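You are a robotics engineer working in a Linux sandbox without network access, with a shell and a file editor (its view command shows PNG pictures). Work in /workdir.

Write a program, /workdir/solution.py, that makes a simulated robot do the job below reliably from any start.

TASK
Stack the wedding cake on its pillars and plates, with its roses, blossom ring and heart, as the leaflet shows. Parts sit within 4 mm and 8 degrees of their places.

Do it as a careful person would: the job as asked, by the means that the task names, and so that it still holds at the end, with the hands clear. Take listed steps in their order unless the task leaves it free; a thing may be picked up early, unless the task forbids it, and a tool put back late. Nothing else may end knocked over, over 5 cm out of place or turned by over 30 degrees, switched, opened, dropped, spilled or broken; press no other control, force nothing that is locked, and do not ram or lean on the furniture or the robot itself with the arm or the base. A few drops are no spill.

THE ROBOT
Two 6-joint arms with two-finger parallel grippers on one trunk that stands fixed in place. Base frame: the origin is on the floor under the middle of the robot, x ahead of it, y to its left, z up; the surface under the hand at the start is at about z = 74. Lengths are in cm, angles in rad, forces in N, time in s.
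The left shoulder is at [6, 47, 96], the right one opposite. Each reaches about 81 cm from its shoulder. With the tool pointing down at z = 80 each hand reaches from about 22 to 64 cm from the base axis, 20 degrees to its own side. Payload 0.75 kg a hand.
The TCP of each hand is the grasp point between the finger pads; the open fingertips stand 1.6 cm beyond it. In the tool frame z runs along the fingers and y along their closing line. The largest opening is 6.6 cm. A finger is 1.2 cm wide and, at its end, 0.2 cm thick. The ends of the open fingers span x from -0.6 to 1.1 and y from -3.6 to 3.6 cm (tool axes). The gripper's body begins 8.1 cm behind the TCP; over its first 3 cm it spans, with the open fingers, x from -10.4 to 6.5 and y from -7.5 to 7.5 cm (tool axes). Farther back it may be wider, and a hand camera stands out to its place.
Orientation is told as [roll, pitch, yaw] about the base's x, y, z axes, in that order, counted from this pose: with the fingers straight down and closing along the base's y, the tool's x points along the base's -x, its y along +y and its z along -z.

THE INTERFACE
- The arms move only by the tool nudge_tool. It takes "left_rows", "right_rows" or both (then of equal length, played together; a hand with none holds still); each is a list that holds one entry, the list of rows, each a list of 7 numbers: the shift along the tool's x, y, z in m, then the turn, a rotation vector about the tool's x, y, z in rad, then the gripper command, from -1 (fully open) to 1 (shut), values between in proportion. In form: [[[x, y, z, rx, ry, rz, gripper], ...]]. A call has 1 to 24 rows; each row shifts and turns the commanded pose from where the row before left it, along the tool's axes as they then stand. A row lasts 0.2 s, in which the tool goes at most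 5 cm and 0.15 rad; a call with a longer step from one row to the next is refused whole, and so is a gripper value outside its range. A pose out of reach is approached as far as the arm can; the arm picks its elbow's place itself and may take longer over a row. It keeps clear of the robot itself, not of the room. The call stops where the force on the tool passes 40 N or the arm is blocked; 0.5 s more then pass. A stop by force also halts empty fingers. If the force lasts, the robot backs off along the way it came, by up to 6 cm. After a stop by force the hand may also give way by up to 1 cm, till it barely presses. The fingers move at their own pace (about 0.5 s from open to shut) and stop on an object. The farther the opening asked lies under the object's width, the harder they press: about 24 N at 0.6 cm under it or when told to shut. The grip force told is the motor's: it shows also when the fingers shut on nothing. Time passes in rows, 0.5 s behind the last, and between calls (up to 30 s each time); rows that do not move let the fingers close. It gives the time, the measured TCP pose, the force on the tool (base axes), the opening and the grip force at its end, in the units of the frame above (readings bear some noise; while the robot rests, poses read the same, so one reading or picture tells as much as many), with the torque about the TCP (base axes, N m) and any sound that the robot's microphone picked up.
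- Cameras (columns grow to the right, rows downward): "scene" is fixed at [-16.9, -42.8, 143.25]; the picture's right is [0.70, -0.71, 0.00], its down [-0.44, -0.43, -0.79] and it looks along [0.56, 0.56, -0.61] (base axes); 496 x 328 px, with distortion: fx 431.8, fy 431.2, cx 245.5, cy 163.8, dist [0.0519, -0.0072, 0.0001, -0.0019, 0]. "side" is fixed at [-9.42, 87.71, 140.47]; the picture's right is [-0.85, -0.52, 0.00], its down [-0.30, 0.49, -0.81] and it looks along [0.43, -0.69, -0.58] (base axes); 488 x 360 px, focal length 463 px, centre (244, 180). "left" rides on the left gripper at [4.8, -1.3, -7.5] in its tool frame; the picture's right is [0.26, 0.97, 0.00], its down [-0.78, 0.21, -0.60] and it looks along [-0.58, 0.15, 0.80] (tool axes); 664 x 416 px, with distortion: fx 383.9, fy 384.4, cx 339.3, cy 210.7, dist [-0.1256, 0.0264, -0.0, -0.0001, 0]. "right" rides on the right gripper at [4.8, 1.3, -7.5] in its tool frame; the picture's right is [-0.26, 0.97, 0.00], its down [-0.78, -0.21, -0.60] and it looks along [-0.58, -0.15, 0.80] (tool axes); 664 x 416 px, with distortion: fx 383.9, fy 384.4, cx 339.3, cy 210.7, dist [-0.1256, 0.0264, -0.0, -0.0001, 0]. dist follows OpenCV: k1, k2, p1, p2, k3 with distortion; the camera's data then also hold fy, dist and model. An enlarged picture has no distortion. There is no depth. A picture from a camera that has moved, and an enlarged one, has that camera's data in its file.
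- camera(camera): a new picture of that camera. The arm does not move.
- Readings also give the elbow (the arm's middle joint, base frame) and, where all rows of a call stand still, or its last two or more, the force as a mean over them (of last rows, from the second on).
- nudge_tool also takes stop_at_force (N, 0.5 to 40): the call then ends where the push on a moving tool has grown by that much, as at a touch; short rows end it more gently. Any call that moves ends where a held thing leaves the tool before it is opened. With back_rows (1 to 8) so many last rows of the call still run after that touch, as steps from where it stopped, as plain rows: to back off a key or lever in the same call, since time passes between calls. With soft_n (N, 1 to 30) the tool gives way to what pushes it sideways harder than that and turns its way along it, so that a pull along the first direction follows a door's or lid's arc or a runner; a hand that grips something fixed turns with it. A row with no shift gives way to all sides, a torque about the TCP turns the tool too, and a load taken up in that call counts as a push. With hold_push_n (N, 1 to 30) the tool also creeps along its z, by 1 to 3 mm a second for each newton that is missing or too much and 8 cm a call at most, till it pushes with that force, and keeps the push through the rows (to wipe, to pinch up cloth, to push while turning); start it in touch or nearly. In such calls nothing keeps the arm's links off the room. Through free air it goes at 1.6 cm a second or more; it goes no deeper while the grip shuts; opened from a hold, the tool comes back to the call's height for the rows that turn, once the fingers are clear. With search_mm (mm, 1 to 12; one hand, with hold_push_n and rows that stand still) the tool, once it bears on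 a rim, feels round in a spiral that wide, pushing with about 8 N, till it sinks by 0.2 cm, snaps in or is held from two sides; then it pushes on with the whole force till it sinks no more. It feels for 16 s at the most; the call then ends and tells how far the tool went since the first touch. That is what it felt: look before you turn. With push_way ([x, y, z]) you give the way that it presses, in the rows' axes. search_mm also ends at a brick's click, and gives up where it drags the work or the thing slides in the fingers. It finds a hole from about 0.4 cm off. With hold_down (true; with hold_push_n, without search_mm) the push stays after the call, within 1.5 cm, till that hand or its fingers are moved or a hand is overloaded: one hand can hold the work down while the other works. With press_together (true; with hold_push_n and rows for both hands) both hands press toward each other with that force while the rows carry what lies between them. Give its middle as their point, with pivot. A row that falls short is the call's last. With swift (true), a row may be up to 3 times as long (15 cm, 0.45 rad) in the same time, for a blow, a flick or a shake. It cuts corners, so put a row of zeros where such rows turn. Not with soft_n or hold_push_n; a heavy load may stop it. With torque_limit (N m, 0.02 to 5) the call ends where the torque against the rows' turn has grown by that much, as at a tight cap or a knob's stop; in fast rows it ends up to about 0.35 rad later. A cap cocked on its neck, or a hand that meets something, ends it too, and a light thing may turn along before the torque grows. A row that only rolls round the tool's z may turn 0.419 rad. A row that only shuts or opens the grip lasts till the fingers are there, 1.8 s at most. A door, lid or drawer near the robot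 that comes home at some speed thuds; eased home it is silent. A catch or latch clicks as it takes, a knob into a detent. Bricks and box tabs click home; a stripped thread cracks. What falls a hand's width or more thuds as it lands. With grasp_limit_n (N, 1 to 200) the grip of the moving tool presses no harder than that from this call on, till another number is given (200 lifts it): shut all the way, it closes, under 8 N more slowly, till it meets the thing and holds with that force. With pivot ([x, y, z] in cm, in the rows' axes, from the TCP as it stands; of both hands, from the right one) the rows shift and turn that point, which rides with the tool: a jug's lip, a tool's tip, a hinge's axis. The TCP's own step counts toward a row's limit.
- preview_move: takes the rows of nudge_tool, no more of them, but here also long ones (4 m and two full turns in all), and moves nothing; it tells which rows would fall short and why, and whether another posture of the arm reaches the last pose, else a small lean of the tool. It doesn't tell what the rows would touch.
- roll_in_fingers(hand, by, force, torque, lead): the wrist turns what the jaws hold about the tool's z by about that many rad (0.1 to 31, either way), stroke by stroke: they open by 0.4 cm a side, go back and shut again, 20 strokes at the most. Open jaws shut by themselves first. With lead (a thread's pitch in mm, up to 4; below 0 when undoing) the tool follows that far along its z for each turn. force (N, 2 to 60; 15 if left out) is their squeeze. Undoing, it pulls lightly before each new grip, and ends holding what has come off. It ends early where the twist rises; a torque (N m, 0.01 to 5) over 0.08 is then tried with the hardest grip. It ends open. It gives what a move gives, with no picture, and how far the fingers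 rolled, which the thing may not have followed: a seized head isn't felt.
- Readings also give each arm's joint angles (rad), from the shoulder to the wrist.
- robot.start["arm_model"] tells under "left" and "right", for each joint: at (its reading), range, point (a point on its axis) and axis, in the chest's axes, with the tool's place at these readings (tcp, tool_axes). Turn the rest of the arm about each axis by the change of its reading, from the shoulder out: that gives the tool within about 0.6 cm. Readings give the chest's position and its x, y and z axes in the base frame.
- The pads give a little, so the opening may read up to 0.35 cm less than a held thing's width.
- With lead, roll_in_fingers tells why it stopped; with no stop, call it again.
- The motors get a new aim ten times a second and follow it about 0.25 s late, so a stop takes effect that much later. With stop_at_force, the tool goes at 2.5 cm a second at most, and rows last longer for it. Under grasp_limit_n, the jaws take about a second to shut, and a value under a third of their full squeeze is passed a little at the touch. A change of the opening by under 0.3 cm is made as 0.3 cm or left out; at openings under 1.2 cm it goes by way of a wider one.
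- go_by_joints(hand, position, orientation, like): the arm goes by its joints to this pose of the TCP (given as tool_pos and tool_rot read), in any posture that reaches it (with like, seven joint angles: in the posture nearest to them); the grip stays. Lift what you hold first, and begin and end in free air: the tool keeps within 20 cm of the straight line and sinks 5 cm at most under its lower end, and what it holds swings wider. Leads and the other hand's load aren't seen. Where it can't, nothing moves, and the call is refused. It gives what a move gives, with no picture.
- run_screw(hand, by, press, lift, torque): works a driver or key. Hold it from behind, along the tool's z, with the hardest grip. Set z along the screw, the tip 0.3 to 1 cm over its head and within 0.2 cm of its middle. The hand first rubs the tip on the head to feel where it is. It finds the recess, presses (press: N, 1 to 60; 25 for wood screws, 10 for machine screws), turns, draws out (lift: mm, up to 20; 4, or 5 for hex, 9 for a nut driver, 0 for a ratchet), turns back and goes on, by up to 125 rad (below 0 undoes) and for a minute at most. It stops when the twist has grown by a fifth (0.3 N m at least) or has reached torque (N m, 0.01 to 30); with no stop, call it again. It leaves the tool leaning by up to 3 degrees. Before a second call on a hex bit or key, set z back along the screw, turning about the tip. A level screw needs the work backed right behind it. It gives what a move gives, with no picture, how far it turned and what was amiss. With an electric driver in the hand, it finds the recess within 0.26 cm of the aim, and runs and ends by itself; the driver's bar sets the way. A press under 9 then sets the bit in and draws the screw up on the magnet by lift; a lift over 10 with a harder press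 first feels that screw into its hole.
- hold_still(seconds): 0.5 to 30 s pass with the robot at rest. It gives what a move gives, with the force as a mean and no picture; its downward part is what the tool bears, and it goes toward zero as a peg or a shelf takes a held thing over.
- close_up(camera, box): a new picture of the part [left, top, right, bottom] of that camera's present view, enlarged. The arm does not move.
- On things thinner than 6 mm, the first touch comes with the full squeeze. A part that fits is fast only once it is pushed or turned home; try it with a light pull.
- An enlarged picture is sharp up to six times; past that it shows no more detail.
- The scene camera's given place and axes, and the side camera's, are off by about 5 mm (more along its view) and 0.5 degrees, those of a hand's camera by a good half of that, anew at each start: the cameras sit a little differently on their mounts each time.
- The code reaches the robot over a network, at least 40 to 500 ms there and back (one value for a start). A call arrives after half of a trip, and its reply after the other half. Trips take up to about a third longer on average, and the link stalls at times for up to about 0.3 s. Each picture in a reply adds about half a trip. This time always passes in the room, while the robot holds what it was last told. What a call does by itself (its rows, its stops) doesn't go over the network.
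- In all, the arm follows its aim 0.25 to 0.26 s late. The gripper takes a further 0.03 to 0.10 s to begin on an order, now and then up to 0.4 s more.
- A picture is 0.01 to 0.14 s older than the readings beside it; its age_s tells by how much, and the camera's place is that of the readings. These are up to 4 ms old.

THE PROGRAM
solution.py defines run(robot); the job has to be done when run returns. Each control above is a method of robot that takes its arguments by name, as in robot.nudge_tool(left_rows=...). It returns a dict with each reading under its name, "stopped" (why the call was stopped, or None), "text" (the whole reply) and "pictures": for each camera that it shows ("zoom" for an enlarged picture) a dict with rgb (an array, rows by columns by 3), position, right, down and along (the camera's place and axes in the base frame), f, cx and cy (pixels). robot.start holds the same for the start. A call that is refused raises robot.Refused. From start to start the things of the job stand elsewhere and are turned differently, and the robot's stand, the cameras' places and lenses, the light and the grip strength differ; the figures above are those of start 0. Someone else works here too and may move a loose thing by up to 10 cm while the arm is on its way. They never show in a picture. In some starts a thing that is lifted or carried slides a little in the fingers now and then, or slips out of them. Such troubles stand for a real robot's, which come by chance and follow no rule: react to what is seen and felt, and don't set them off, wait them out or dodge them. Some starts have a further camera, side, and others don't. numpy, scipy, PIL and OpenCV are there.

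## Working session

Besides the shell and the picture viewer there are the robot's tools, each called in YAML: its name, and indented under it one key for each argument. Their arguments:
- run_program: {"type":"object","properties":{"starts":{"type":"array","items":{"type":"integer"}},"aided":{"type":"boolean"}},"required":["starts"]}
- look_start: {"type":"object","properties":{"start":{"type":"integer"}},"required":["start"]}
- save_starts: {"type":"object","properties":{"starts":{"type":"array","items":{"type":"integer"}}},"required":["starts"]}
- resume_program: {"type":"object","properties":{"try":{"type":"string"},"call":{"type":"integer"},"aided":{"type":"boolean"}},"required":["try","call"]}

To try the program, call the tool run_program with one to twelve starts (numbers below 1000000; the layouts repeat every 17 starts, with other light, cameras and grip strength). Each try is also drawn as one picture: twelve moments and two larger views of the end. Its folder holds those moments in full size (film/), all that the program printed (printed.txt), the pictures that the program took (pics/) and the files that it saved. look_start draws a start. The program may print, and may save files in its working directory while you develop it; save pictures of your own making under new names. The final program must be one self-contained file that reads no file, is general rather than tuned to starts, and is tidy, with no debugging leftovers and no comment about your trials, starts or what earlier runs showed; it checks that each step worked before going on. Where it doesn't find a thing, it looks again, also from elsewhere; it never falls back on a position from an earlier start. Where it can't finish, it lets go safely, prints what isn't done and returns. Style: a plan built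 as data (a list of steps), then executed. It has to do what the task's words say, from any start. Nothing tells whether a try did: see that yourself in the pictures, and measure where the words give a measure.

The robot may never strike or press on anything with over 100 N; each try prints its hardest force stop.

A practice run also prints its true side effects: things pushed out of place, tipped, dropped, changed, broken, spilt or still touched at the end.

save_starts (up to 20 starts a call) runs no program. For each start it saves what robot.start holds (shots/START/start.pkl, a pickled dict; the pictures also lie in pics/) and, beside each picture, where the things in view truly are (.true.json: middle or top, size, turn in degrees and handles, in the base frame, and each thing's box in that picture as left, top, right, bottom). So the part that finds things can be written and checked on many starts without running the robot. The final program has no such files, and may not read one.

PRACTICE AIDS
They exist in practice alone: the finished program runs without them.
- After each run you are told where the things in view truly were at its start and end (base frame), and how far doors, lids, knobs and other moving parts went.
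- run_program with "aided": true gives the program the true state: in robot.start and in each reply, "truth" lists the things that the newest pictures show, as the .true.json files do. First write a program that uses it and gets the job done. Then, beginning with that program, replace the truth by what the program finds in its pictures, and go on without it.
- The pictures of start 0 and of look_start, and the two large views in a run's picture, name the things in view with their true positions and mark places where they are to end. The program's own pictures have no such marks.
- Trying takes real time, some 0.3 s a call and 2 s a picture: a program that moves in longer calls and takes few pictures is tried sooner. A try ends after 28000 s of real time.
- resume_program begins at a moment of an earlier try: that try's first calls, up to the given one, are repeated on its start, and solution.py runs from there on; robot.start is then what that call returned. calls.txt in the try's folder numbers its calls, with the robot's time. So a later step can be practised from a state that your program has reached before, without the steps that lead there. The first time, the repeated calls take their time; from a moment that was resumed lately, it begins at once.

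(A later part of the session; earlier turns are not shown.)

```bash
cd /workdir; ls; wc -l src/*.py; cat mk.sh; cat src/a_frames.py src/b_solids.py
```

```text
G.pkl
base.py
c1.py
c2.py
c3.py
cal7.pkl
core.py
dev_exp.py
dev_job.py
dev_rec.py
dev_survey.py
dl.py
dv.py
exp7.py
f1.py
g1.py
g2.py
g3.py
g4.py
geo.py
gfit.py
held.pkl
kin.py
mk.sh
mont.py
pics
plot.py
runs
shots
solution.py
src
start0
sub.py
surv.py
survey_run.py
t1.py
t10.py
t11.py
t12.py
t13.py
t14.py
t15.py
t16.py
t17.py
t18.py
t19.py
t2.py
t20.py
t21.py
t22.py
t3.py
t4.py
t5.py
t6.py
t7.py
t8.py
t9.py
view
   218 src/a_frames.py
   107 src/b_solids.py
   129 src/c_shapes.py
   343 src/d_vision.py
   209 src/e_room.py
   141 src/f_arm.py
   264 src/g_find.py
   201 src/h_bench.py
   129 src/i_grasp.py
   240 src/j_job.py
  1981 total
cat src/*.py > core.py
cat core.py "$@" > solution.py
"""Stacks the wedding cake as its leaflet shows.

Everything is found in the hand cameras' pictures by fitting solid models to their edges. A survey
calibrates both arms on the bottom tier and finds the parts. Each part is then grasped, held over
its place, measured there by both cameras, lowered in, released and checked. Lengths are in cm.
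"""
import itertools
from dataclasses import dataclass

import cv2
import numpy as np
from scipy import ndimage
from scipy.optimize import least_squares, linear_sum_assignment
from scipy.spatial.transform import Rotation

HANDS = ("left", "right")
OTHER = {"left": "right", "right": "left"}
UP = np.array([0.0, 0.0, 1.0])
TABLE = 74.0
TRAY_TOP = TABLE + 0.8
WIDE_OPEN = 6.6
PAD = np.array([0.3, 0.0, 1.2])


# ---------------------------------------------------------------- frames

def unit(v):
    return v / (np.linalg.norm(v, axis=-1, keepdims=True) + 1e-12)


def cross(a, b):
    return a[..., [1, 2, 0]] * b[..., [2, 0, 1]] - a[..., [2, 0, 1]] * b[..., [1, 2, 0]]


def about(axis, angle):
    """Rotation matrices about the x, y or z axis (0, 1, 2)."""
    c, s = np.cos(angle), np.sin(angle)
    i, j = (axis + 1) % 3, (axis + 2) % 3
    turn = np.zeros(np.shape(angle) + (3, 3))
    turn[..., axis, axis] = 1
    turn[..., i, i] = turn[..., j, j] = c
    turn[..., j, i], turn[..., i, j] = s, -s
    return turn


def frame(place=(0, 0, 0), turn=np.eye(3)):
    place = np.asarray(place, float)
    pose = np.zeros(np.broadcast_shapes(place.shape[:-1], turn.shape[:-2]) + (4, 4))
    pose[..., :3, :3], pose[..., :3, 3], pose[..., 3, 3] = turn, place, 1
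    return pose


def standing(place, yaw=0.0):
    return frame(place, about(2, yaw))


def pointing(place, axis):
    """A frame whose z runs along the axis and whose y is level."""
    axis = unit(np.asarray(axis, float))
    return frame(place, about(2, np.arctan2(axis[1], axis[0])) @ about(1, np.arccos(np.clip(axis[2], -1, 1))))


def inverse(pose):
    back = np.swapaxes(pose[..., :3, :3], -1, -2)
    return frame(-(back @ pose[..., :3, 3:])[..., 0], back)


def carry(pose, points):
    return np.asarray(points, float) @ np.swapaxes(pose[..., :3, :3], -1, -2) + (
        pose[..., None, :3, 3] if np.ndim(points) > 1 else pose[..., :3, 3])


def shifted(pose, shift):
    moved = pose.copy()
    moved[..., :3, 3] += shift
    return moved


def twisted(pose, twist):
    """Shifts a pose by twist[:3] and turns it about its own origin by twist[3:]."""
    return frame(pose[:3, 3] + twist[:3], cv2.Rodrigues(np.array(twist[3:], float))[0] @ pose[:3, :3])


def twist_between(start, end):
    turn = Rotation.from_matrix(end[:3, :3] @ start[:3, :3].T).as_rotvec()
    return np.r_[end[:3, 3] - start[:3, 3], turn]


def apart(one, two):
    """How unlike two poses are, in cm, with a turn counted at the length of a hand."""
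    return np.linalg.norm(twist_between(one, two) * [1, 1, 1, 12, 12, 12])


def yaw_of(pose):
    return np.arctan2(pose[1, 0] - pose[0, 1], pose[0, 0] + pose[1, 1])


def lean_of(pose):
    return np.arccos(np.clip(pose[2, 2], -1, 1))


def wrapped(angle, period=2 * np.pi):
    return (angle + period / 2) % period - period / 2


def circle(radius, count, phase=0.0):
    angles = phase + 2 * np.pi * np.arange(count) / count
    return radius * np.c_[np.cos(angles), np.sin(angles)]


# ---------------------------------------------------------------- kinematics

SHOULDER = {"left": np.array([6.0, 47.0, 96.0]), "right": np.array([6.0, -47.0, 96.0])}
SIDE = {"left": 1, "right": -1}
UPPER_ARM, FOREARM, WRIST_TO_TCP = np.array([5.955, 0.0, 30.0]), 30.0, 19.97
JOINT_LOW = np.array([-3.054, -1.815, 0.035, -3.054, -1.833, -3.054])
JOINT_HIGH = np.array([3.054, 1.222, 3.107, 3.054, 2.199, 3.054])
FLANGE_TO_TOOL = np.array([[0, 0, 1.0], [0, 1, 0], [-1, 0, 0]])
FINGERS_DOWN = np.diag([-1.0, 1.0, -1.0])


def chain(hand, q):
    """The tool's pose, and each joint's axis and a point on it."""
    sign = -SIDE[hand]
    waist = about(2, sign * q[0])
    upper = waist @ about(1, q[1])
    fore = upper @ about(1, q[2] - np.pi / 2)
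    rolled = fore @ about(0, sign * q[3])
    bent = rolled @ about(1, q[4])
    elbow = SHOULDER[hand] + upper @ UPPER_ARM
    wrist = elbow + fore[:, 0] * FOREARM
    tool = frame(wrist + bent[:, 0] * WRIST_TO_TCP, bent @ about(0, sign * q[5]) @ FLANGE_TO_TOOL)
    axes = np.array([sign * UP, waist[:, 1], waist[:, 1], sign * fore[:, 0], rolled[:, 1], sign * bent[:, 0]])
    return tool, axes, np.array([SHOULDER[hand], SHOULDER[hand], elbow, wrist, wrist, wrist])


def joints_for(hand, tool):
    """Elbow-up joint angles for tool poses; NaN where they are out of reach."""
    sign = -SIDE[hand]
    wrist = tool[..., :3, 3] - tool[..., :3, 2] * WRIST_TO_TCP - SHOULDER[hand]
    waist, radius = np.arctan2(wrist[..., 1], wrist[..., 0]), np.hypot(wrist[..., 0], wrist[..., 1])
    upper, kink = np.linalg.norm(UPPER_ARM), np.arctan2(UPPER_ARM[0], UPPER_ARM[2])
    cosine = ((wrist ** 2).sum(-1) - upper ** 2 - FOREARM ** 2) / (2 * upper * FOREARM)
    bend = np.arccos(np.where(abs(cosine) <= 1, cosine, np.nan))
    shoulder = (np.arctan2(radius, wrist[..., 2]) - kink
                - np.arctan2(FOREARM * np.sin(bend), upper + FOREARM * np.cos(bend)))
    fore = about(2, waist) @ about(1, shoulder + bend + kink - np.pi / 2)
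    rest = np.swapaxes(fore, -1, -2) @ tool[..., :3, :3] @ FLANGE_TO_TOOL.T
    return np.stack([sign * waist, shoulder, bend + kink,
                     sign * np.arctan2(rest[..., 1, 0], -rest[..., 2, 0]),
                     np.arccos(np.clip(rest[..., 0, 0], -1, 1)),
                     sign * np.arctan2(rest[..., 0, 1], rest[..., 0, 2])], -1)


def tool_turn(heading, tilt, roll=0.0):
    """Fingers tilted from straight down toward the heading; at roll 0 the camera is underneath."""
    return about(2, heading) @ about(1, -np.asarray(tilt)) @ FINGERS_DOWN @ about(2, roll)


def read_pose(reply, hand):
    return frame(reply[hand + "_tool_pos"],
                 Rotation.from_euler("xyz", reply[hand + "_tool_rot"]).as_matrix() @ FINGERS_DOWN)


def camera_pose(picture):
    axes = np.array([picture["right"], picture["down"], picture["along"]], float).T
    return frame(picture["position"], Rotation.from_matrix(axes).as_matrix())


class Calibration:
    """Where an arm's tool and camera truly are: joint offsets, sag under gravity and the camera's seat."""

    SPREAD = np.r_[[0.02] * 3, [0.04] * 3, 0.0005, 0.001, 0.02, 0.02, [0.3] * 3, [0.008] * 3]

    def __init__(self, hand, mount):
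        self.hand, self.given_mount = hand, mount
        self.values = np.zeros(16)
        self.info = np.diag(self.SPREAD ** -2.0)

    def loads(self, q):
        tool, axes, points = chain(self.hand, q)
        masses = ((0.8, (points[1] + points[2]) / 2, 2), (0.9, (points[2] + points[3]) / 2, 3),
                  (1.0, points[3] + 8 * tool[:3, 2] - tool[:3, 0], 6))
        torque = np.zeros(6)
        for mass, centre, carriers in masses:
            torque[:carriers] += (cross(centre - points, -0.0981 * mass * UP) * axes).sum(1)[:carriers]
        return np.diag(torque)[:, 1:5]

    def offsets(self, q):
        return self.values[:6] + self.loads(q) @ self.values[6:10]

    def tool(self, q):
        return chain(self.hand, q + self.offsets(q))[0]

    def joints(self, tool):
        """The joint readings at which the tool truly has this pose; for many poses, without the sag."""
        q = joints_for(self.hand, tool) - self.values[:6]
        return q - self.loads(q) @ self.values[6:10] if q.ndim == 1 else q

    def mount(self):
        return twisted(self.given_mount, self.values[10:])

    def sensitivity(self, q):
        """How the values move the tool, and the camera besides, as twists about the TCP."""
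        tool, axes, points = chain(self.hand, q + self.offsets(q))
        by_joint = np.vstack([cross(axes, tool[:3, 3] - points).T, axes.T])
        turn = tool[:3, :3]
        seat = np.zeros((6, 16))
        seat[:3, 10:13] = seat[3:, 13:] = turn
        seat[:3, 13:] = cross(turn @ self.mount()[:3, 3], turn.T).T
        return np.hstack([by_joint, by_joint @ self.loads(q), np.zeros((6, 6))]), seat

    def error(self):
        return self.values

    def update(self, step):
        self.values = self.values + step


# ---------------------------------------------------------------- solid models

PAINTS = ("white", "green", "gold", "pink", "red", "purple", "dark")
PAINT_RANGES = np.float32([  # hue, its half range, least and most tint
    (0, 180, 0, 0.4), (-114, 20, 0.3, 9), (-62, 12, 0.5, 9), (23, 14, 0.45, 1.3), (10, 10, 0.8, 9), (83, 10, 0.5, 9),
    (0, 180, 0, 9)])


class Solid:
    """A convex body lofted through rings of points, which run anticlockwise and upward."""

    def __init__(self, rings, paint, weight=1.0, creases=None, step=0.2):
        rings = np.asarray(rings, float)
        self.rings, self.paint, self.weight = rings, paint, weight
        ahead = np.roll(rings, -1, 1)
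        sides = unit(cross(ahead[1:] - rings[:-1], rings[1:] - ahead[:-1]))
        caps = unit(cross(rings[[0, -1]], ahead[[0, -1]]).sum(1)) * [[-1], [1]]
        count = rings.shape[1]
        levels = np.concatenate([np.tile(caps[0], (1, count, 1)), sides, np.tile(caps[1], (1, count, 1))])
        corners = rings.reshape(-1, 3)
        self.normals = np.vstack([sides.reshape(-1, 3), caps])
        self.offsets = (corners @ self.normals.T).max(0)
        self.centre, self.half = (corners.min(0) + corners.max(0)) / 2, np.ptp(corners, axis=0) / 2
        self.radius = np.linalg.norm(corners - self.centre, axis=1).max()
        start, end, one, two = (np.concatenate([a.reshape(-1, 3), b.reshape(-1, 3)]) for a, b in (
            (rings, rings[:-1]), (ahead, rings[1:]), (levels[:-1], np.roll(sides, 1, 1)), (levels[1:], sides)))
        sharp = (one * two).sum(1) < 0.6
        if creases is not None:
            sharp[:len(corners)] = np.repeat([ring in creases for ring in range(len(rings))], count)
        self.edges = edge_samples(start, end, one, two, sharp, paint, weight, step)

    def hides(self, eye, points, margin):
        """Whether the solid, grown by the margin, lies between the eye and each point."""
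        at_eye = self.normals @ eye - self.offsets - margin
        slope = (points - eye) @ self.normals.T
        meet = -at_eye / np.where(abs(slope) < 1e-9, 1e-9, slope)
        entering = slope < -1e-9
        return np.where(entering, meet, 0).max(1).clip(0) < np.where(entering, 1, meet).min(1).clip(None, 1)


def edge_samples(start, end, one, two, sharp, paint, weight, step):
    """Rows of: point, direction, the two faces' normals, sharpness, paint and weight."""
    length = np.linalg.norm(end - start, axis=1)
    counts = np.ceil(length / step - 0.13).clip(1).astype(int)
    edge = np.repeat(np.arange(len(start)), counts)
    share = (np.arange(len(edge)) - (np.cumsum(counts) - counts)[edge] + 0.5) / counts[edge]
    return np.c_[start[edge] + share[:, None] * (end - start)[edge], unit(end - start)[edge], one[edge], two[edge],
                 sharp[edge], np.full(len(edge), PAINTS.index(paint)), weight * (length / counts)[edge].clip(0, 0.4)]


def ring_at(outline, z):
    return np.c_[outline, np.full(len(outline), z)]


def lathe(profile, paint, at=(0, 0), count=20, **options):
    return Solid([ring_at(circle(radius, count) + at, z) for radius, z in profile], paint, **options)


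def oblong(x0, x1, y0, y1):
    return np.array([[x0, y0], [x1, y0], [x1, y1], [x0, y1]], float)


def block(x0, x1, y0, y1, z0, z1, paint, **options):
    return Solid([ring_at(oblong(x0, x1, y0, y1), z) for z in (z0, z1)], paint, **options)


def mark(outline, z, facing, paint, weight=1.0):
    """The rim of a hole in a level face that looks up (facing 1) or down (-1)."""
    ring = ring_at(outline, z)
    normal = np.tile(facing * UP, (len(ring), 1))
    return edge_samples(ring, np.roll(ring, -1, 0), normal, normal, np.ones(len(ring)), paint, weight, 0.2)


class Shape:
    def __init__(self, solids, marks=()):
        self.solids = solids
        edges = np.vstack([solid.edges for solid in solids] + list(marks))
        self.edges = edges[edges[:, 14] > 0]
        self.centres = np.array([solid.centre for solid in solids])
        self.radii = np.array([solid.radius for solid in solids])
        self.corners = np.vstack([solid.rings.reshape(-1, 3) for solid in solids])
        self.centre = (self.corners.min(0) + self.corners.max(0)) / 2
        self.radius = np.linalg.norm(self.corners - self.centre, axis=1).max()
        self.skin = edges[np.unique(np.round(edges[:, :3] / (0.3 + 0.12 * self.radius)), axis=0, return_index=True)[1], :3]

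    def distance(self, points, far):
        """How far the points are from the surface, at the least, and counted no farther than far."""
        gaps = np.full(len(points), far, np.float32)
        for solid in self.solids:
            near = np.flatnonzero((abs(points - solid.centre) < solid.half + far).all(1))
            if len(near):
                gaps[near] = np.minimum(gaps[near], (points[near] @ solid.normals.T - solid.offsets).max(1))
        return gaps

    def hides(self, eye, points, margin):
        rays, towards = points - eye, self.centres - eye
        lengths = np.linalg.norm(rays, axis=1)[:, None]
        along = rays @ towards.T / lengths
        grown = self.radii + abs(margin)
        close = ((towards ** 2).sum(1) - along ** 2 < grown ** 2) & (along - grown < lengths) & (along > -grown)
        hidden = np.zeros(len(points), bool)
        for index in np.flatnonzero(close.any(0)):
            some = np.flatnonzero(close[:, index] & ~hidden)
            hidden[some] = self.solids[index].hides(eye, points[some], margin)
        return hidden
```

```bash
cd /workdir; cat src/c_shapes.py src/d_vision.py
```

```text
# ---------------------------------------------------------------- the parts, the room and the grippers

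STEM = 1.14
PLATE_FEET, PLATE_FACE = 0.77, 1.06
HEIGHT = {"long": 6.2, "short": 4.6, "large": 3.4, "small": 3.4, "pink": 3.1, "red": 3.6, "ring": 1.3, "heart": 5.05,
          "bottom": 8.3, "middle": 6.4, "top": 5.8}
ICING = {"bottom": 6.51, "middle": 4.58, "top": 3.9}
CUPS, CUP_RIM = circle(7.23, 4), 7.7
PEGS = {"bottom": circle(5.25, 4, np.pi / 4), "middle": circle(3.85, 4, np.pi / 4)}
TRAY_HALF, TRAY_CUP_RIM = np.array([12.5, 13.0]), 0.8 + 1.2
TRAY_CUPS = {"left": np.array([[-8.3, -10.1], [-2.7, -10.1], [-2.7, -4.9]]),
             "right": np.array([[-8.3, 10.1], [-2.7, 10.1], [-2.7, 4.9], [-8.3, 4.9]])}
TRAY_PEGS = {hand: np.array([[x, -SIDE[hand] * y] for x in (2.5, 7.5) for y in (4.9, 10.1)]) for hand in HANDS}
LEAFLET_HALF = 22.2


def square(half):
    return oblong(-half, half, -half, half)


def peg(at, z, paint):
    return lathe([(0.42, z), (0.42, z + 0.65), (0.31, z + 0.94)], paint, at, 16, creases=[0])


def tier(kind, radius, base, ribbon, extras=(), marks=()):
    top, count = ICING[kind], int(24 + 2 * radius)
    icing = [(radius, ribbon), (radius, top - 0.5), (radius - 0.04, top - 0.3), (radius - 0.15, top - 0.15),
             (radius - 0.3, top - 0.04), (radius - 0.5, top)]
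    return Shape([lathe([(0.79, top), (0.79, HEIGHT[kind])], "green"),
                  lathe(icing, "white", count=count, weight=0.15, creases=[], step=0.6),
                  lathe([(radius + 0.25, base), (radius + 0.25, ribbon)], "pink", count=count, weight=0.3, step=0.6),
                  *(peg(at, top, "gold") for at in PEGS.get(kind, ())), *extras],
                 [mark(circle(0.38, 16), HEIGHT[kind], 1, "green"), *marks])


def pillar(length):
    return Shape([lathe([(0.99, 0), (0.99, 0.27)], "white", creases=[0]),
                  lathe([(0.99, length - 0.27), (0.99, length)], "white", creases=[1]),
                  lathe([(0.87, 0.27), (0.87, length - 0.27)], "white", creases=[], weight=0.5)],
                 [mark(circle(0.58, 16), 0, -1, "white"), mark(circle(0.58, 16), length, 1, "white")])


def plate(radius, feet):
    post = [ring_at(square(half), z) for half, z in ((0.71, PLATE_FACE), (0.71, 2.97), (0.51, 3.4))]
    return Shape([lathe([(radius, PLATE_FEET), (radius, PLATE_FACE)], "white", count=48, weight=0.3, step=0.5),
                  Solid(post, "white"),
                  *(lathe([(0.19, 0), (0.42, 0.29), (0.42, PLATE_FEET)], "white", at, 16, creases=[]) for at in feet)])


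def stem(paint):
    return lathe([(0.1, 0), (0.2, 0.32), (0.2, STEM)], paint, count=12, creases=[], weight=2, step=0.1)


def rose(paint, bloom):
    return Shape([stem("green"), lathe([(0.66, STEM), (0.66, STEM + 0.3)], "green", creases=[0]),
                  lathe(bloom, paint, creases=[], weight=0.2)])


def heart():
    angles = np.linspace(-0.75, 2.6, 12)
    x, z = np.vstack([[0, 1.5], np.c_[0.95 + 1.15 * np.cos(angles), 3.9 + 1.15 * np.sin(angles)]]).T
    lobes = []
    for side in (1, -1):
        lobe = Solid([np.c_[side * x, np.full(len(x), side * y), z] for y in (0.29, -0.29)], "gold", weight=0.6)
        lobe.edges = lobe.edges[side * lobe.edges[:, 0] > 0.1]
        lobes.append(lobe)
    return Shape([stem("gold"), lathe([(0.67, STEM), (0.67, STEM + 0.23)], "gold", creases=[]), *lobes])


def tray(hand):
    x, y = TRAY_HALF
    return Shape([block(-x, x, -y, y, 0, 0.8, "purple", step=0.7, creases=[1], weight=0.5),
                  *(lathe([(0.67, 0.8), (0.67, TRAY_CUP_RIM)], "purple", at, 12, weight=0) for at in TRAY_CUPS[hand]),
                  *(lathe([(0.42, 0.8), (0.42, 1.74)], "purple", at, 8, weight=0) for at in TRAY_PEGS[hand])])


def finger(side):
    """One finger in the tool frame, with the jaws shut."""
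    def mirrored(*rings):
        return (np.array(rings) * [1, side, 1])[:, ::side]

    root = ring_at(np.array([[-2.18, 0.55], [1.53, 0.55], [1.89, 2.6], [-2.28, 2.6]]), -3.9)
    blade = Solid(mirrored(root, ring_at(oblong(-0.19, 0.81, 0.01, 0.14), 1.6)), "dark", step=0.15)
    blade.edges[:, 12] = 0
    blade.edges = blade.edges[blade.edges[:, 2] > -2.2]
    x, z = (circle(1.2, 12) + [1.45, -5.15]).T
    knuckle = mirrored(*(np.c_[x, np.full(12, y), z] for y in (2.65, 0.74)))
    heel = mirrored(ring_at(oblong(-3.0, 1.6, 0.8, 2.8), -8.1), ring_at(oblong(-2.3, 1.6, 0.55, 2.7), -3.9))
    return Shape([blade, Solid(knuckle, "dark", weight=0), Solid(heel, "dark", weight=0)])


def blocks(*sizes):
    """A shape that only takes up room and hides things."""
    return Shape([block(*size, "dark", weight=0, step=100) for size in sizes])


TIER_HOLE = mark(square(0.74), 0, -1, "white", 3)
SHAPES = {
    "bottom": tier("bottom", 8.8, 1.0, 2.02,
                   [lathe([(11.2, 0), (11.2, 1.0)], "gold", count=48, weight=0.3, step=0.8),
                    *(lathe([(0.67, ICING["bottom"]), (0.67, CUP_RIM)], "green", at) for at in CUPS)],
                   [mark(circle(0.39, 16) + at, CUP_RIM, 1, "green") for at in CUPS]),
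    "middle": tier("middle", 5.97, 0, 1.09, marks=[TIER_HOLE]),
    "top": tier("top", 3.9, 0, 1.0, marks=[TIER_HOLE]),
    "long": pillar(HEIGHT["long"]),
    "short": pillar(HEIGHT["short"]),
    "large": plate(7.18, PEGS["bottom"]),
    "small": plate(5.15, PEGS["middle"]),
    "pink": rose("pink", [(0.68, 1.34), (1.09, 1.9), (1.33, 2.69), (0.7, 3.0)]),
    "red": rose("red", [(0.79, 1.34), (1.35, 2.07), (1.58, 2.98), (0.85, 3.5)]),
    "ring": Shape([lathe([(1.88, 0), (1.88, 0.85)], "green", count=24, creases=[0], weight=0.5),
                   lathe([(1.95, 0.85), (1.95, 1.1), (1.1, HEIGHT["ring"] - 0.01)], "pink", weight=0)],
                  [mark(circle(1.05, 20), 0, -1, "dark"), mark(circle(0.86, 20), HEIGHT["ring"], 1, "dark", 2)]),
    "heart": heart(),
    "left tray": tray("left"),
    "right tray": tray("right"),
    "leaflet": Shape([Solid([ring_at(oblong(x, x + 0.3, -LEAFLET_HALF, LEAFLET_HALF), z)
                             for x, z in ((0, 0.1), (15.25, 26.5))], "white", step=1.0),
                      Solid([ring_at(oblong(x, 15.4, -LEAFLET_HALF - 1.5, LEAFLET_HALF + 1.5), z)
                             for x, z in ((0.4, 0.2), (15.3, 26))], "white", weight=0, step=100)]),
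    "finger+": finger(1),
    "finger-": finger(-1),
    "hand": blocks((-2.2, 2.2, -7.5, 7.5, -10.5, -7.5), (-3.4, 3.4, -3, 3, -22, -8.5),
                   (-10.4, -3.4, -2.3, 2.3, -13, -9.3), (2.2, 6.5, -2.3, 2.3, -9.5, -7.3)),
    "link": blocks((-3.2, 3.2, -3.2, 3.2, -3, 33)),
    "stand": blocks((-25, 17.8, -58, 58, 70, 83), (-1, 13, 40, 54, 83, 99), (-1, 13, -54, -40, 83, 99)),
}

# ---------------------------------------------------------------- pictures and model fitting

def ramp(value, zero, one):
    return np.clip((value - zero) / (one - zero), 0, 1)


def hue_and_tint(colours):
    """Hue in degrees (red 0, blue 90) and its strength, with the camera's tone curve undone."""
    light = np.log((colours + np.float32(14)) / (np.float32(272) - colours))
    redness, blueness = light[..., 0] - light[..., 1], light[..., 2] - light[..., 1]
    return np.degrees(np.arctan2(blueness, redness)), np.hypot(redness, blueness)


def paint_match(colours, paints):
    """How well each row of colours suits that row's paint, from 0 to 1."""
    hue, tint = hue_and_tint(colours)
    middle, width, least, most = PAINT_RANGES[paints].T.reshape(4, -1, *[1] * (hue.ndim - 1))
    return ramp(abs(hue - middle), width + 10, width) * ramp(tint, least / 2 - 0.01, least) * ramp(tint, 2 * most, most)


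def edge_scale(brightness):
    """The step in brightness that counts as full contrast."""
    return (brightness + 25) * (300 - brightness) / 210


def spread(shift, turn):
    """The information matrix of a pose known to within these shifts and turns."""
    return np.diag(np.r_[np.broadcast_to(shift, 3), np.broadcast_to(turn, 3)] ** -2.0)


class Thing:
    """A body and what is believed about its pose; a held one's pose is in the holder's tool frame."""

    def __init__(self, kind, pose, holder=None):
        self.kind, self.shape, self.pose, self.holder = kind, SHAPES[kind], pose, holder
        self.expect(spread(0.1, 0.02))
        self.score = self.seen = self.merit = 0.0
        self.seat = None
        self.covariance = np.eye(6)

    def expect(self, info, pose=None):
        self.mean, self.info = self.pose if pose is None else pose, info
        return self

    def error(self):
        return twist_between(self.mean, self.pose)

    def update(self, step):
        self.pose = twisted(self.pose, step)

    @property
    def place(self):
        return self.pose[:3, 3]

    @property
    def middle(self):
        return carry(self.pose, self.shape.centre)


class Slack:
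    """The small error of an arm's calibration in one posture."""

    def __init__(self, shift=0.12, turn=0.003, mean=np.zeros(6)):
        self.mean, self.twist, self.info = mean, mean, spread(shift, turn)

    def error(self):
        return self.twist - self.mean

    def update(self, step):
        self.twist = self.twist + step


@dataclass
class Posture:
    """An arm's state while a picture was taken."""
    calibration: Calibration
    q: np.ndarray
    opening: float
    slack: Slack

    def tool(self):
        return twisted(self.calibration.tool(self.q), self.slack.twist)


@dataclass
class Outline:
    """Points on the visible edges of a thing in one picture."""
    points: np.ndarray
    pixels: np.ndarray
    normals: np.ndarray
    scale: np.ndarray
    paints: np.ndarray
    weights: np.ndarray


def fingers_of(hand, opening):
    return [Thing("finger+", frame([0, opening / 2, 0]), hand), Thing("finger-", frame([0, -opening / 2, 0]), hand)]


def sample(image, pixels):
    pixels = pixels.astype(np.float32)
    flat = pixels.reshape(len(pixels), -1, 2)
    values = cv2.remap(image, flat, None, cv2.INTER_LINEAR, borderMode=cv2.BORDER_REPLICATE)
    return np.float32(values).reshape(pixels.shape[:-1] + image.shape[2:])


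class View:
    """An undistorted picture of a hand's camera."""

    def __init__(self, hand, picture, postures, balance):
        self.hand, self.postures, self.balance = hand, postures, balance
        soft = cv2.GaussianBlur(picture["rgb"].astype(np.float32), (0, 0), 0.8)
        self.image = cv2.convertScaleAbs(soft * np.float32(balance / np.min(balance)))
        self.focal, self.centre = picture["f"], np.array([picture["cx"], picture["cy"]]) - 0.5
        self.size = np.array(self.image.shape[1::-1])
        self.grippers = [finger for name, posture in postures.items() for finger in fingers_of(name, posture.opening)]
        self.grippers.append(Thing("hand", frame(), OTHER[hand]))
        self.refresh()

    def refresh(self):
        self.tools = {hand: posture.tool() for hand, posture in self.postures.items()}
        self.camera = self.tools[self.hand] @ self.postures[self.hand].calibration.mount()
        self.eye = self.camera[:3, 3]

    def pose_of(self, thing):
        return self.tools[thing.holder] @ thing.pose if thing.holder else thing.pose

    def project(self, points):
        local = (points - self.eye) @ self.camera[:3, :3]
        return local[..., :2] / local[..., 2:].clip(0.5) * self.focal + self.centre, local[..., 2]

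    def rays(self, pixels):
        flat = (np.asarray(pixels, float) - self.centre) / self.focal
        return unit(np.concatenate([flat, np.ones_like(flat[..., :1])], -1) @ self.camera[:3, :3].T)

    def inside(self, pixels, depth, border=3):
        return (depth > 2) & (pixels > border).all(-1) & (pixels < self.size - 1 - border).all(-1)

    def hidden(self, points, scene, subject=None):
        hidden = np.zeros(len(points), bool)
        bodies = [*self.grippers, *scene]
        poses = np.array([self.pose_of(body) for body in bodies])
        towards = np.array([carry(pose, body.shape.centre) for pose, body in zip(poses, bodies)]) - self.eye
        along = unit(points - self.eye) @ towards.T
        radii = np.array([body.shape.radius for body in bodies]) + 0.1
        for index in np.flatnonzero(((towards ** 2).sum(1) - along.clip(0) ** 2 < radii ** 2).any(0)):
            body, back, rest = bodies[index], inverse(poses[index]), np.flatnonzero(~hidden)
            margin = 0.08 if index < len(self.grippers) and body is not subject else -0.025
            hidden[rest] = body.shape.hides(carry(back, self.eye), carry(back, points[rest]), margin)
        return hidden

    def open_pixels(self, shrink):
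        """A mask, smaller than the picture, of where it looks down on the table past the grippers."""
        width, rows = self.size // 6
        pixels = (np.dstack(np.meshgrid(np.arange(width), np.arange(rows))) + 0.5) * self.size / [width, rows] - 0.5
        rays = self.rays(pixels.reshape(-1, 2))
        free = (rays[:, 2] < -0.3) & ~self.hidden(self.eye + 25 * rays, [Thing("stand", frame())])
        return cv2.resize(cv2.erode(np.float32(free).reshape(rows, width), np.ones((2, 2))), tuple(self.size // shrink))

    def blot(self, layer, pose, solid, shrink):
        """Sets a layer, smaller than the picture, to zero where this solid shows."""
        corners, depth = self.project(carry(pose, solid.rings.reshape(-1, 3)))
        if depth.max() > 2:
            hull = cv2.convexHull(np.int32(np.round(corners / shrink)))
            cv2.fillConvexPoly(layer, hull, 0)
            cv2.polylines(layer, [hull], True, 0, 2)

    def outline(self, thing, scene=()):
        pose, edges = self.pose_of(thing), thing.shape.edges
        gaze = carry(inverse(pose), self.eye) - edges[:, :3]
        one, two = (gaze * edges[:, 6:9]).sum(1) > 0, (gaze * edges[:, 9:12]).sum(1) > 0
        edges = edges[(one != two) | (one & (edges[:, 12] > 0))]
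        points = carry(pose, edges[:, :3])
        pixels, depth = self.project(points)
        keep = np.flatnonzero(self.inside(pixels, depth))
        if len(keep):
            known = any(thing is body for body in [*self.grippers, *scene])
            keep = keep[~self.hidden(points[keep], scene if known else [*scene, thing], thing)]
        edges, points, pixels, scale = edges[keep], points[keep], pixels[keep], self.focal / depth[keep]
        along = (self.project(points + 0.01 * edges[:, 3:6] @ pose[:3, :3].T)[0] - pixels) / 0.01
        outward = self.project(points + 0.01 * (edges[:, 6:9] + edges[:, 9:12]) @ pose[:3, :3].T)[0] - pixels
        normals = unit(along[:, ::-1] * [1, -1])
        normals *= np.where((normals * outward).sum(1) < 0, -1, 1)[:, None]
        weights = edges[:, 14] * (np.linalg.norm(along, axis=1) / scale).clip(0, 1)
        return Outline(points, pixels, normals, scale, edges[:, 13].astype(int), weights)

    def seek(self, line, reach, shift=0.0):
        """For each outline point: how far out the likeliest edge lies, in pixels, and how clear it is."""
        reach = np.maximum(reach * line.scale, 2.2)
        half = int(min(reach.max(), 40)) + 5
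        steps = np.arange(-half, half + 1)
        across = line.normals[:, None, None] * steps[:, None, None]
        beside = (line.normals[:, ::-1] * [1, -1])[:, None, None] * np.array([-1.0, 0, 1])[:, None]
        strip = sample(self.image, (line.pixels + shift)[:, None, None] + across + beside)
        profile = strip.mean(2)
        rise = np.zeros(profile.shape[:2])
        rise[:, 1:-1] = np.linalg.norm(profile[:, 2:] - profile[:, :-2], axis=-1)
        drift = np.linalg.norm(strip[:, :, 2] - strip[:, :, 0], axis=-1)
        contrast = rise / edge_scale(ndimage.uniform_filter1d(profile.mean(-1), 5, axis=1))
        clear = contrast ** 2 / (contrast ** 2 + 0.05 ** 2) * rise ** 2 / (rise ** 2 + 2 * drift ** 2 + 1e-6)
        clear *= 0.15 + 0.85 * paint_match(np.roll(profile, 2, 1), line.paints)
        peak = (rise > np.roll(rise, 1, 1)) & (rise >= np.roll(rise, -1, 1)) & (abs(steps) <= reach[:, None] + 1)
        merit = peak * clear * contrast ** 0.3 * np.exp(-(steps / reach[:, None]) ** 2)
        rows, best = np.arange(len(reach)), merit.argmax(1).clip(1, 2 * half - 1)
        before, at, after = (rise[rows, best + k] for k in (-1, 0, 1))
        fine = (0.5 * (before - after) / np.minimum(before - 2 * at + after, -1e-6)).clip(-0.5, 0.5)
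        offset = steps[best] + fine + (line.normals * shift).sum(1)
        return offset, clear[rows, best] * peak[rows, best]

    def slide(self, line, reach):
        """The shift in pixels, within the reach in cm, that best lays an outline on the picture's edges."""
        scale = np.median(line.scale)
        shrink = max(1.0, scale / 22)
        span = int(np.ceil(reach * scale / shrink))
        spots = line.pixels / shrink
        corner = np.floor(spots.min(0)) - span - 4
        width, height = (np.ceil(spots.max(0)) + span + 5 - corner).astype(int)
        soft = cv2.GaussianBlur(self.image, (0, 0), 0.4 * shrink) if shrink > 1.3 else self.image
        patch = sample(soft, (np.dstack(np.meshgrid(np.arange(width), np.arange(height))) + corner) * shrink)
        edges = edge_maps(patch)
        paints = {paint: 0.15 + 0.85 * paint_match(patch[None], np.array([paint]))[0] for paint in set(line.paints)}
        bins = np.round(np.arctan2(line.normals[:, 1], line.normals[:, 0]) / np.pi * 8).astype(int) % 8
        first = np.round(spots - corner).astype(int) - span
        inner = np.round(spots - corner - 2 * line.normals).astype(int) - span
        size = 2 * span + 1
        total = np.zeros((size, size), np.float32)
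        for (x, y), (u, v), slot, paint, weight in zip(first, inner, bins, line.paints, line.weights):
            total += weight * edges[slot][y:y + size, x:x + size] * paints[paint][v:v + size, u:u + size]
        shifts = np.dstack(np.meshgrid(np.arange(size), np.arange(size))) - span
        total *= 1 - 0.15 * (shifts ** 2).sum(-1) / span ** 2
        return shifts.reshape(-1, 2)[total.argmax()] * shrink


def edge_maps(image):
    """How clear an edge there is at each pixel, for eight directions."""
    level = edge_scale(cv2.blur(image.mean(-1), (5, 5)))
    gx, gy = (cv2.Sobel(image, cv2.CV_32F, *order, scale=0.25) / level[..., None] for order in ((1, 0), (0, 1)))
    xx, xy, yy = (gx * gx).sum(-1), (gx * gy).sum(-1), (gy * gy).sum(-1)
    maps = []
    for angle in np.arange(8) * np.pi / 8:
        c, s = np.float32(np.cos(angle)), np.float32(np.sin(angle))
        power = (c * c * xx + 2 * c * s * xy + s * s * yy).clip(0)
        maps.append(power / (power + 0.08 ** 2) * (power / (xx + yy + 1e-9)) ** 3)
    return maps


def fit(views, things, scene=(), loose=(), reach=(0.3, 0.2, 0.12, 0.08), slide=0.0, steady=False, calibrate=False):
    """Moves the loose things, and the views unless they are steady, till the things' edges match the pictures.

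    Sets each thing's score (the share of its visible outline that was found) and covariance.
    """
    postures = [view.postures[hand] for view in views for hand in HANDS
                if hand == view.hand or any(thing.holder == hand for thing in things)]
    blocks = list(loose) + ([] if steady else [posture.slack for posture in postures])
    blocks = list(dict.fromkeys(blocks + [posture.calibration for posture in postures if calibrate]))
    ends = np.cumsum([0] + [len(item.info) for item in blocks])
    columns = {item: np.arange(ends[k], ends[k + 1]) for k, item in enumerate(blocks)}
    prior = np.zeros((ends[-1], ends[-1]))
    for item in blocks:
        prior[np.ix_(columns[item], columns[item])] = item.info
    scene = list(dict.fromkeys([*scene, *things]))
    for stage, distance in enumerate(reach):
        terms = []
        for view in views:
            fingers = [part for part in view.grippers if calibrate and part.holder == view.hand]
            for thing in [*things, *fingers]:
                line = view.outline(thing, scene)
                if len(line.weights) < 4:
                    continue
                sliding = slide and stage == 0 and line.weights.sum() > 1.5
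                offset, clear = view.seek(line, distance, view.slide(line, slide) if sliding else 0.0)
                terms.append((thing, line, offset, clear, *derivatives(view, thing, line, columns)))
        bias = np.concatenate([item.error() for item in blocks]) if blocks else np.zeros(0)
        step = np.zeros(ends[-1])
        for tolerance in (slide + distance if stage == 0 else distance) * np.array([1.0, 0.6, 0.4, 0.3]):
            normal, pull = prior.copy(), -prior @ bias
            for thing, line, offset, clear, index, slope in terms:
                miss = (offset - slope @ step[index]) / np.maximum(tolerance * line.scale, 0.7)
                weight = line.weights * clear / (1 + miss ** 2) ** 2 / 0.4 / (0.4 ** 2 + (0.012 * line.scale) ** 2)
                normal[np.ix_(index, index)] += slope.T @ (slope * weight[:, None])
                pull[index] += slope.T @ (weight * offset)
            step = np.linalg.solve(normal, pull)
        for item in blocks:
            item.update(step[columns[item]])
        for view in views if not steady else ():
            view.refresh()
    covariance = np.linalg.inv(normal)
    for thing in things:
        found = thing.seen = 0.0
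        for subject, line, offset, clear, index, slope in terms:
            if subject is thing:
                miss = (offset - slope @ step[index]) / np.maximum(0.05 * line.scale, 1.1)
                found += (line.weights * clear * np.exp(-0.5 * miss ** 2)).sum()
                thing.seen += line.weights.sum()
        thing.score = found / (thing.seen + 0.5)
        if thing in columns:
            thing.covariance = covariance[np.ix_(columns[thing], columns[thing])]


def derivatives(view, thing, line, columns):
    """Which unknowns move an outline across itself in the picture, and by how many pixels each."""
    flat = (line.pixels - view.centre) / view.focal
    push = (np.c_[line.normals, -(line.normals * flat).sum(1)] * line.scale[:, None]) @ view.camera[:3, :3].T
    parts = {}

    def lever(origin):
        return np.c_[push, cross(line.points - origin, push)]

    def add(item, slope):
        if item in columns:
            parts[item] = parts.get(item, 0) + slope

    own = lever(view.pose_of(thing)[:3, 3])
    add(thing, own @ np.kron(np.eye(2), view.tools[thing.holder][:3, :3]) if thing.holder else own)
    for hand, sign in [(view.hand, -1)] + ([(thing.holder, 1)] if thing.holder else []):
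        posture, slope = view.postures[hand], sign * lever(view.tools[hand][:3, 3])
        add(posture.slack, slope)
        if posture.calibration in columns:
            joints, seat = posture.calibration.sensitivity(posture.q)
            add(posture.calibration, slope @ (joints + seat if sign < 0 else joints))
    if not parts:
        return np.zeros(0, int), np.zeros((len(push), 0))
    return np.concatenate([columns[item] for item in parts]), np.hstack(list(parts.values()))



def fit_from(guesses, views, thing, scene, info, **options):
    """Fits a thing from each of these poses and keeps the best result, an earlier one if they are nearly alike."""
    results = []
    for guess in guesses:
        thing.pose = guess
        fit(views, [thing], scene, [thing.expect(info)], steady=True, **options)
        results.append((thing.score * (1 if results else 1.04), thing.score, thing.pose))
    _, thing.score, thing.pose = max(results, key=lambda result: result[0])


def colour_share(views, thing, scene):
    """How much of a thing's visible outline has the thing's paint just inside it."""
    lines = [(view, view.outline(thing, scene)) for view in views]
    matches = [paint_match(sample(view.image, line.pixels - 0.28 * line.scale[:, None] * line.normals), line.paints)
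               for view, line in lines if len(line.paints)]
    return np.concatenate(matches).mean() if matches else 0.0
```

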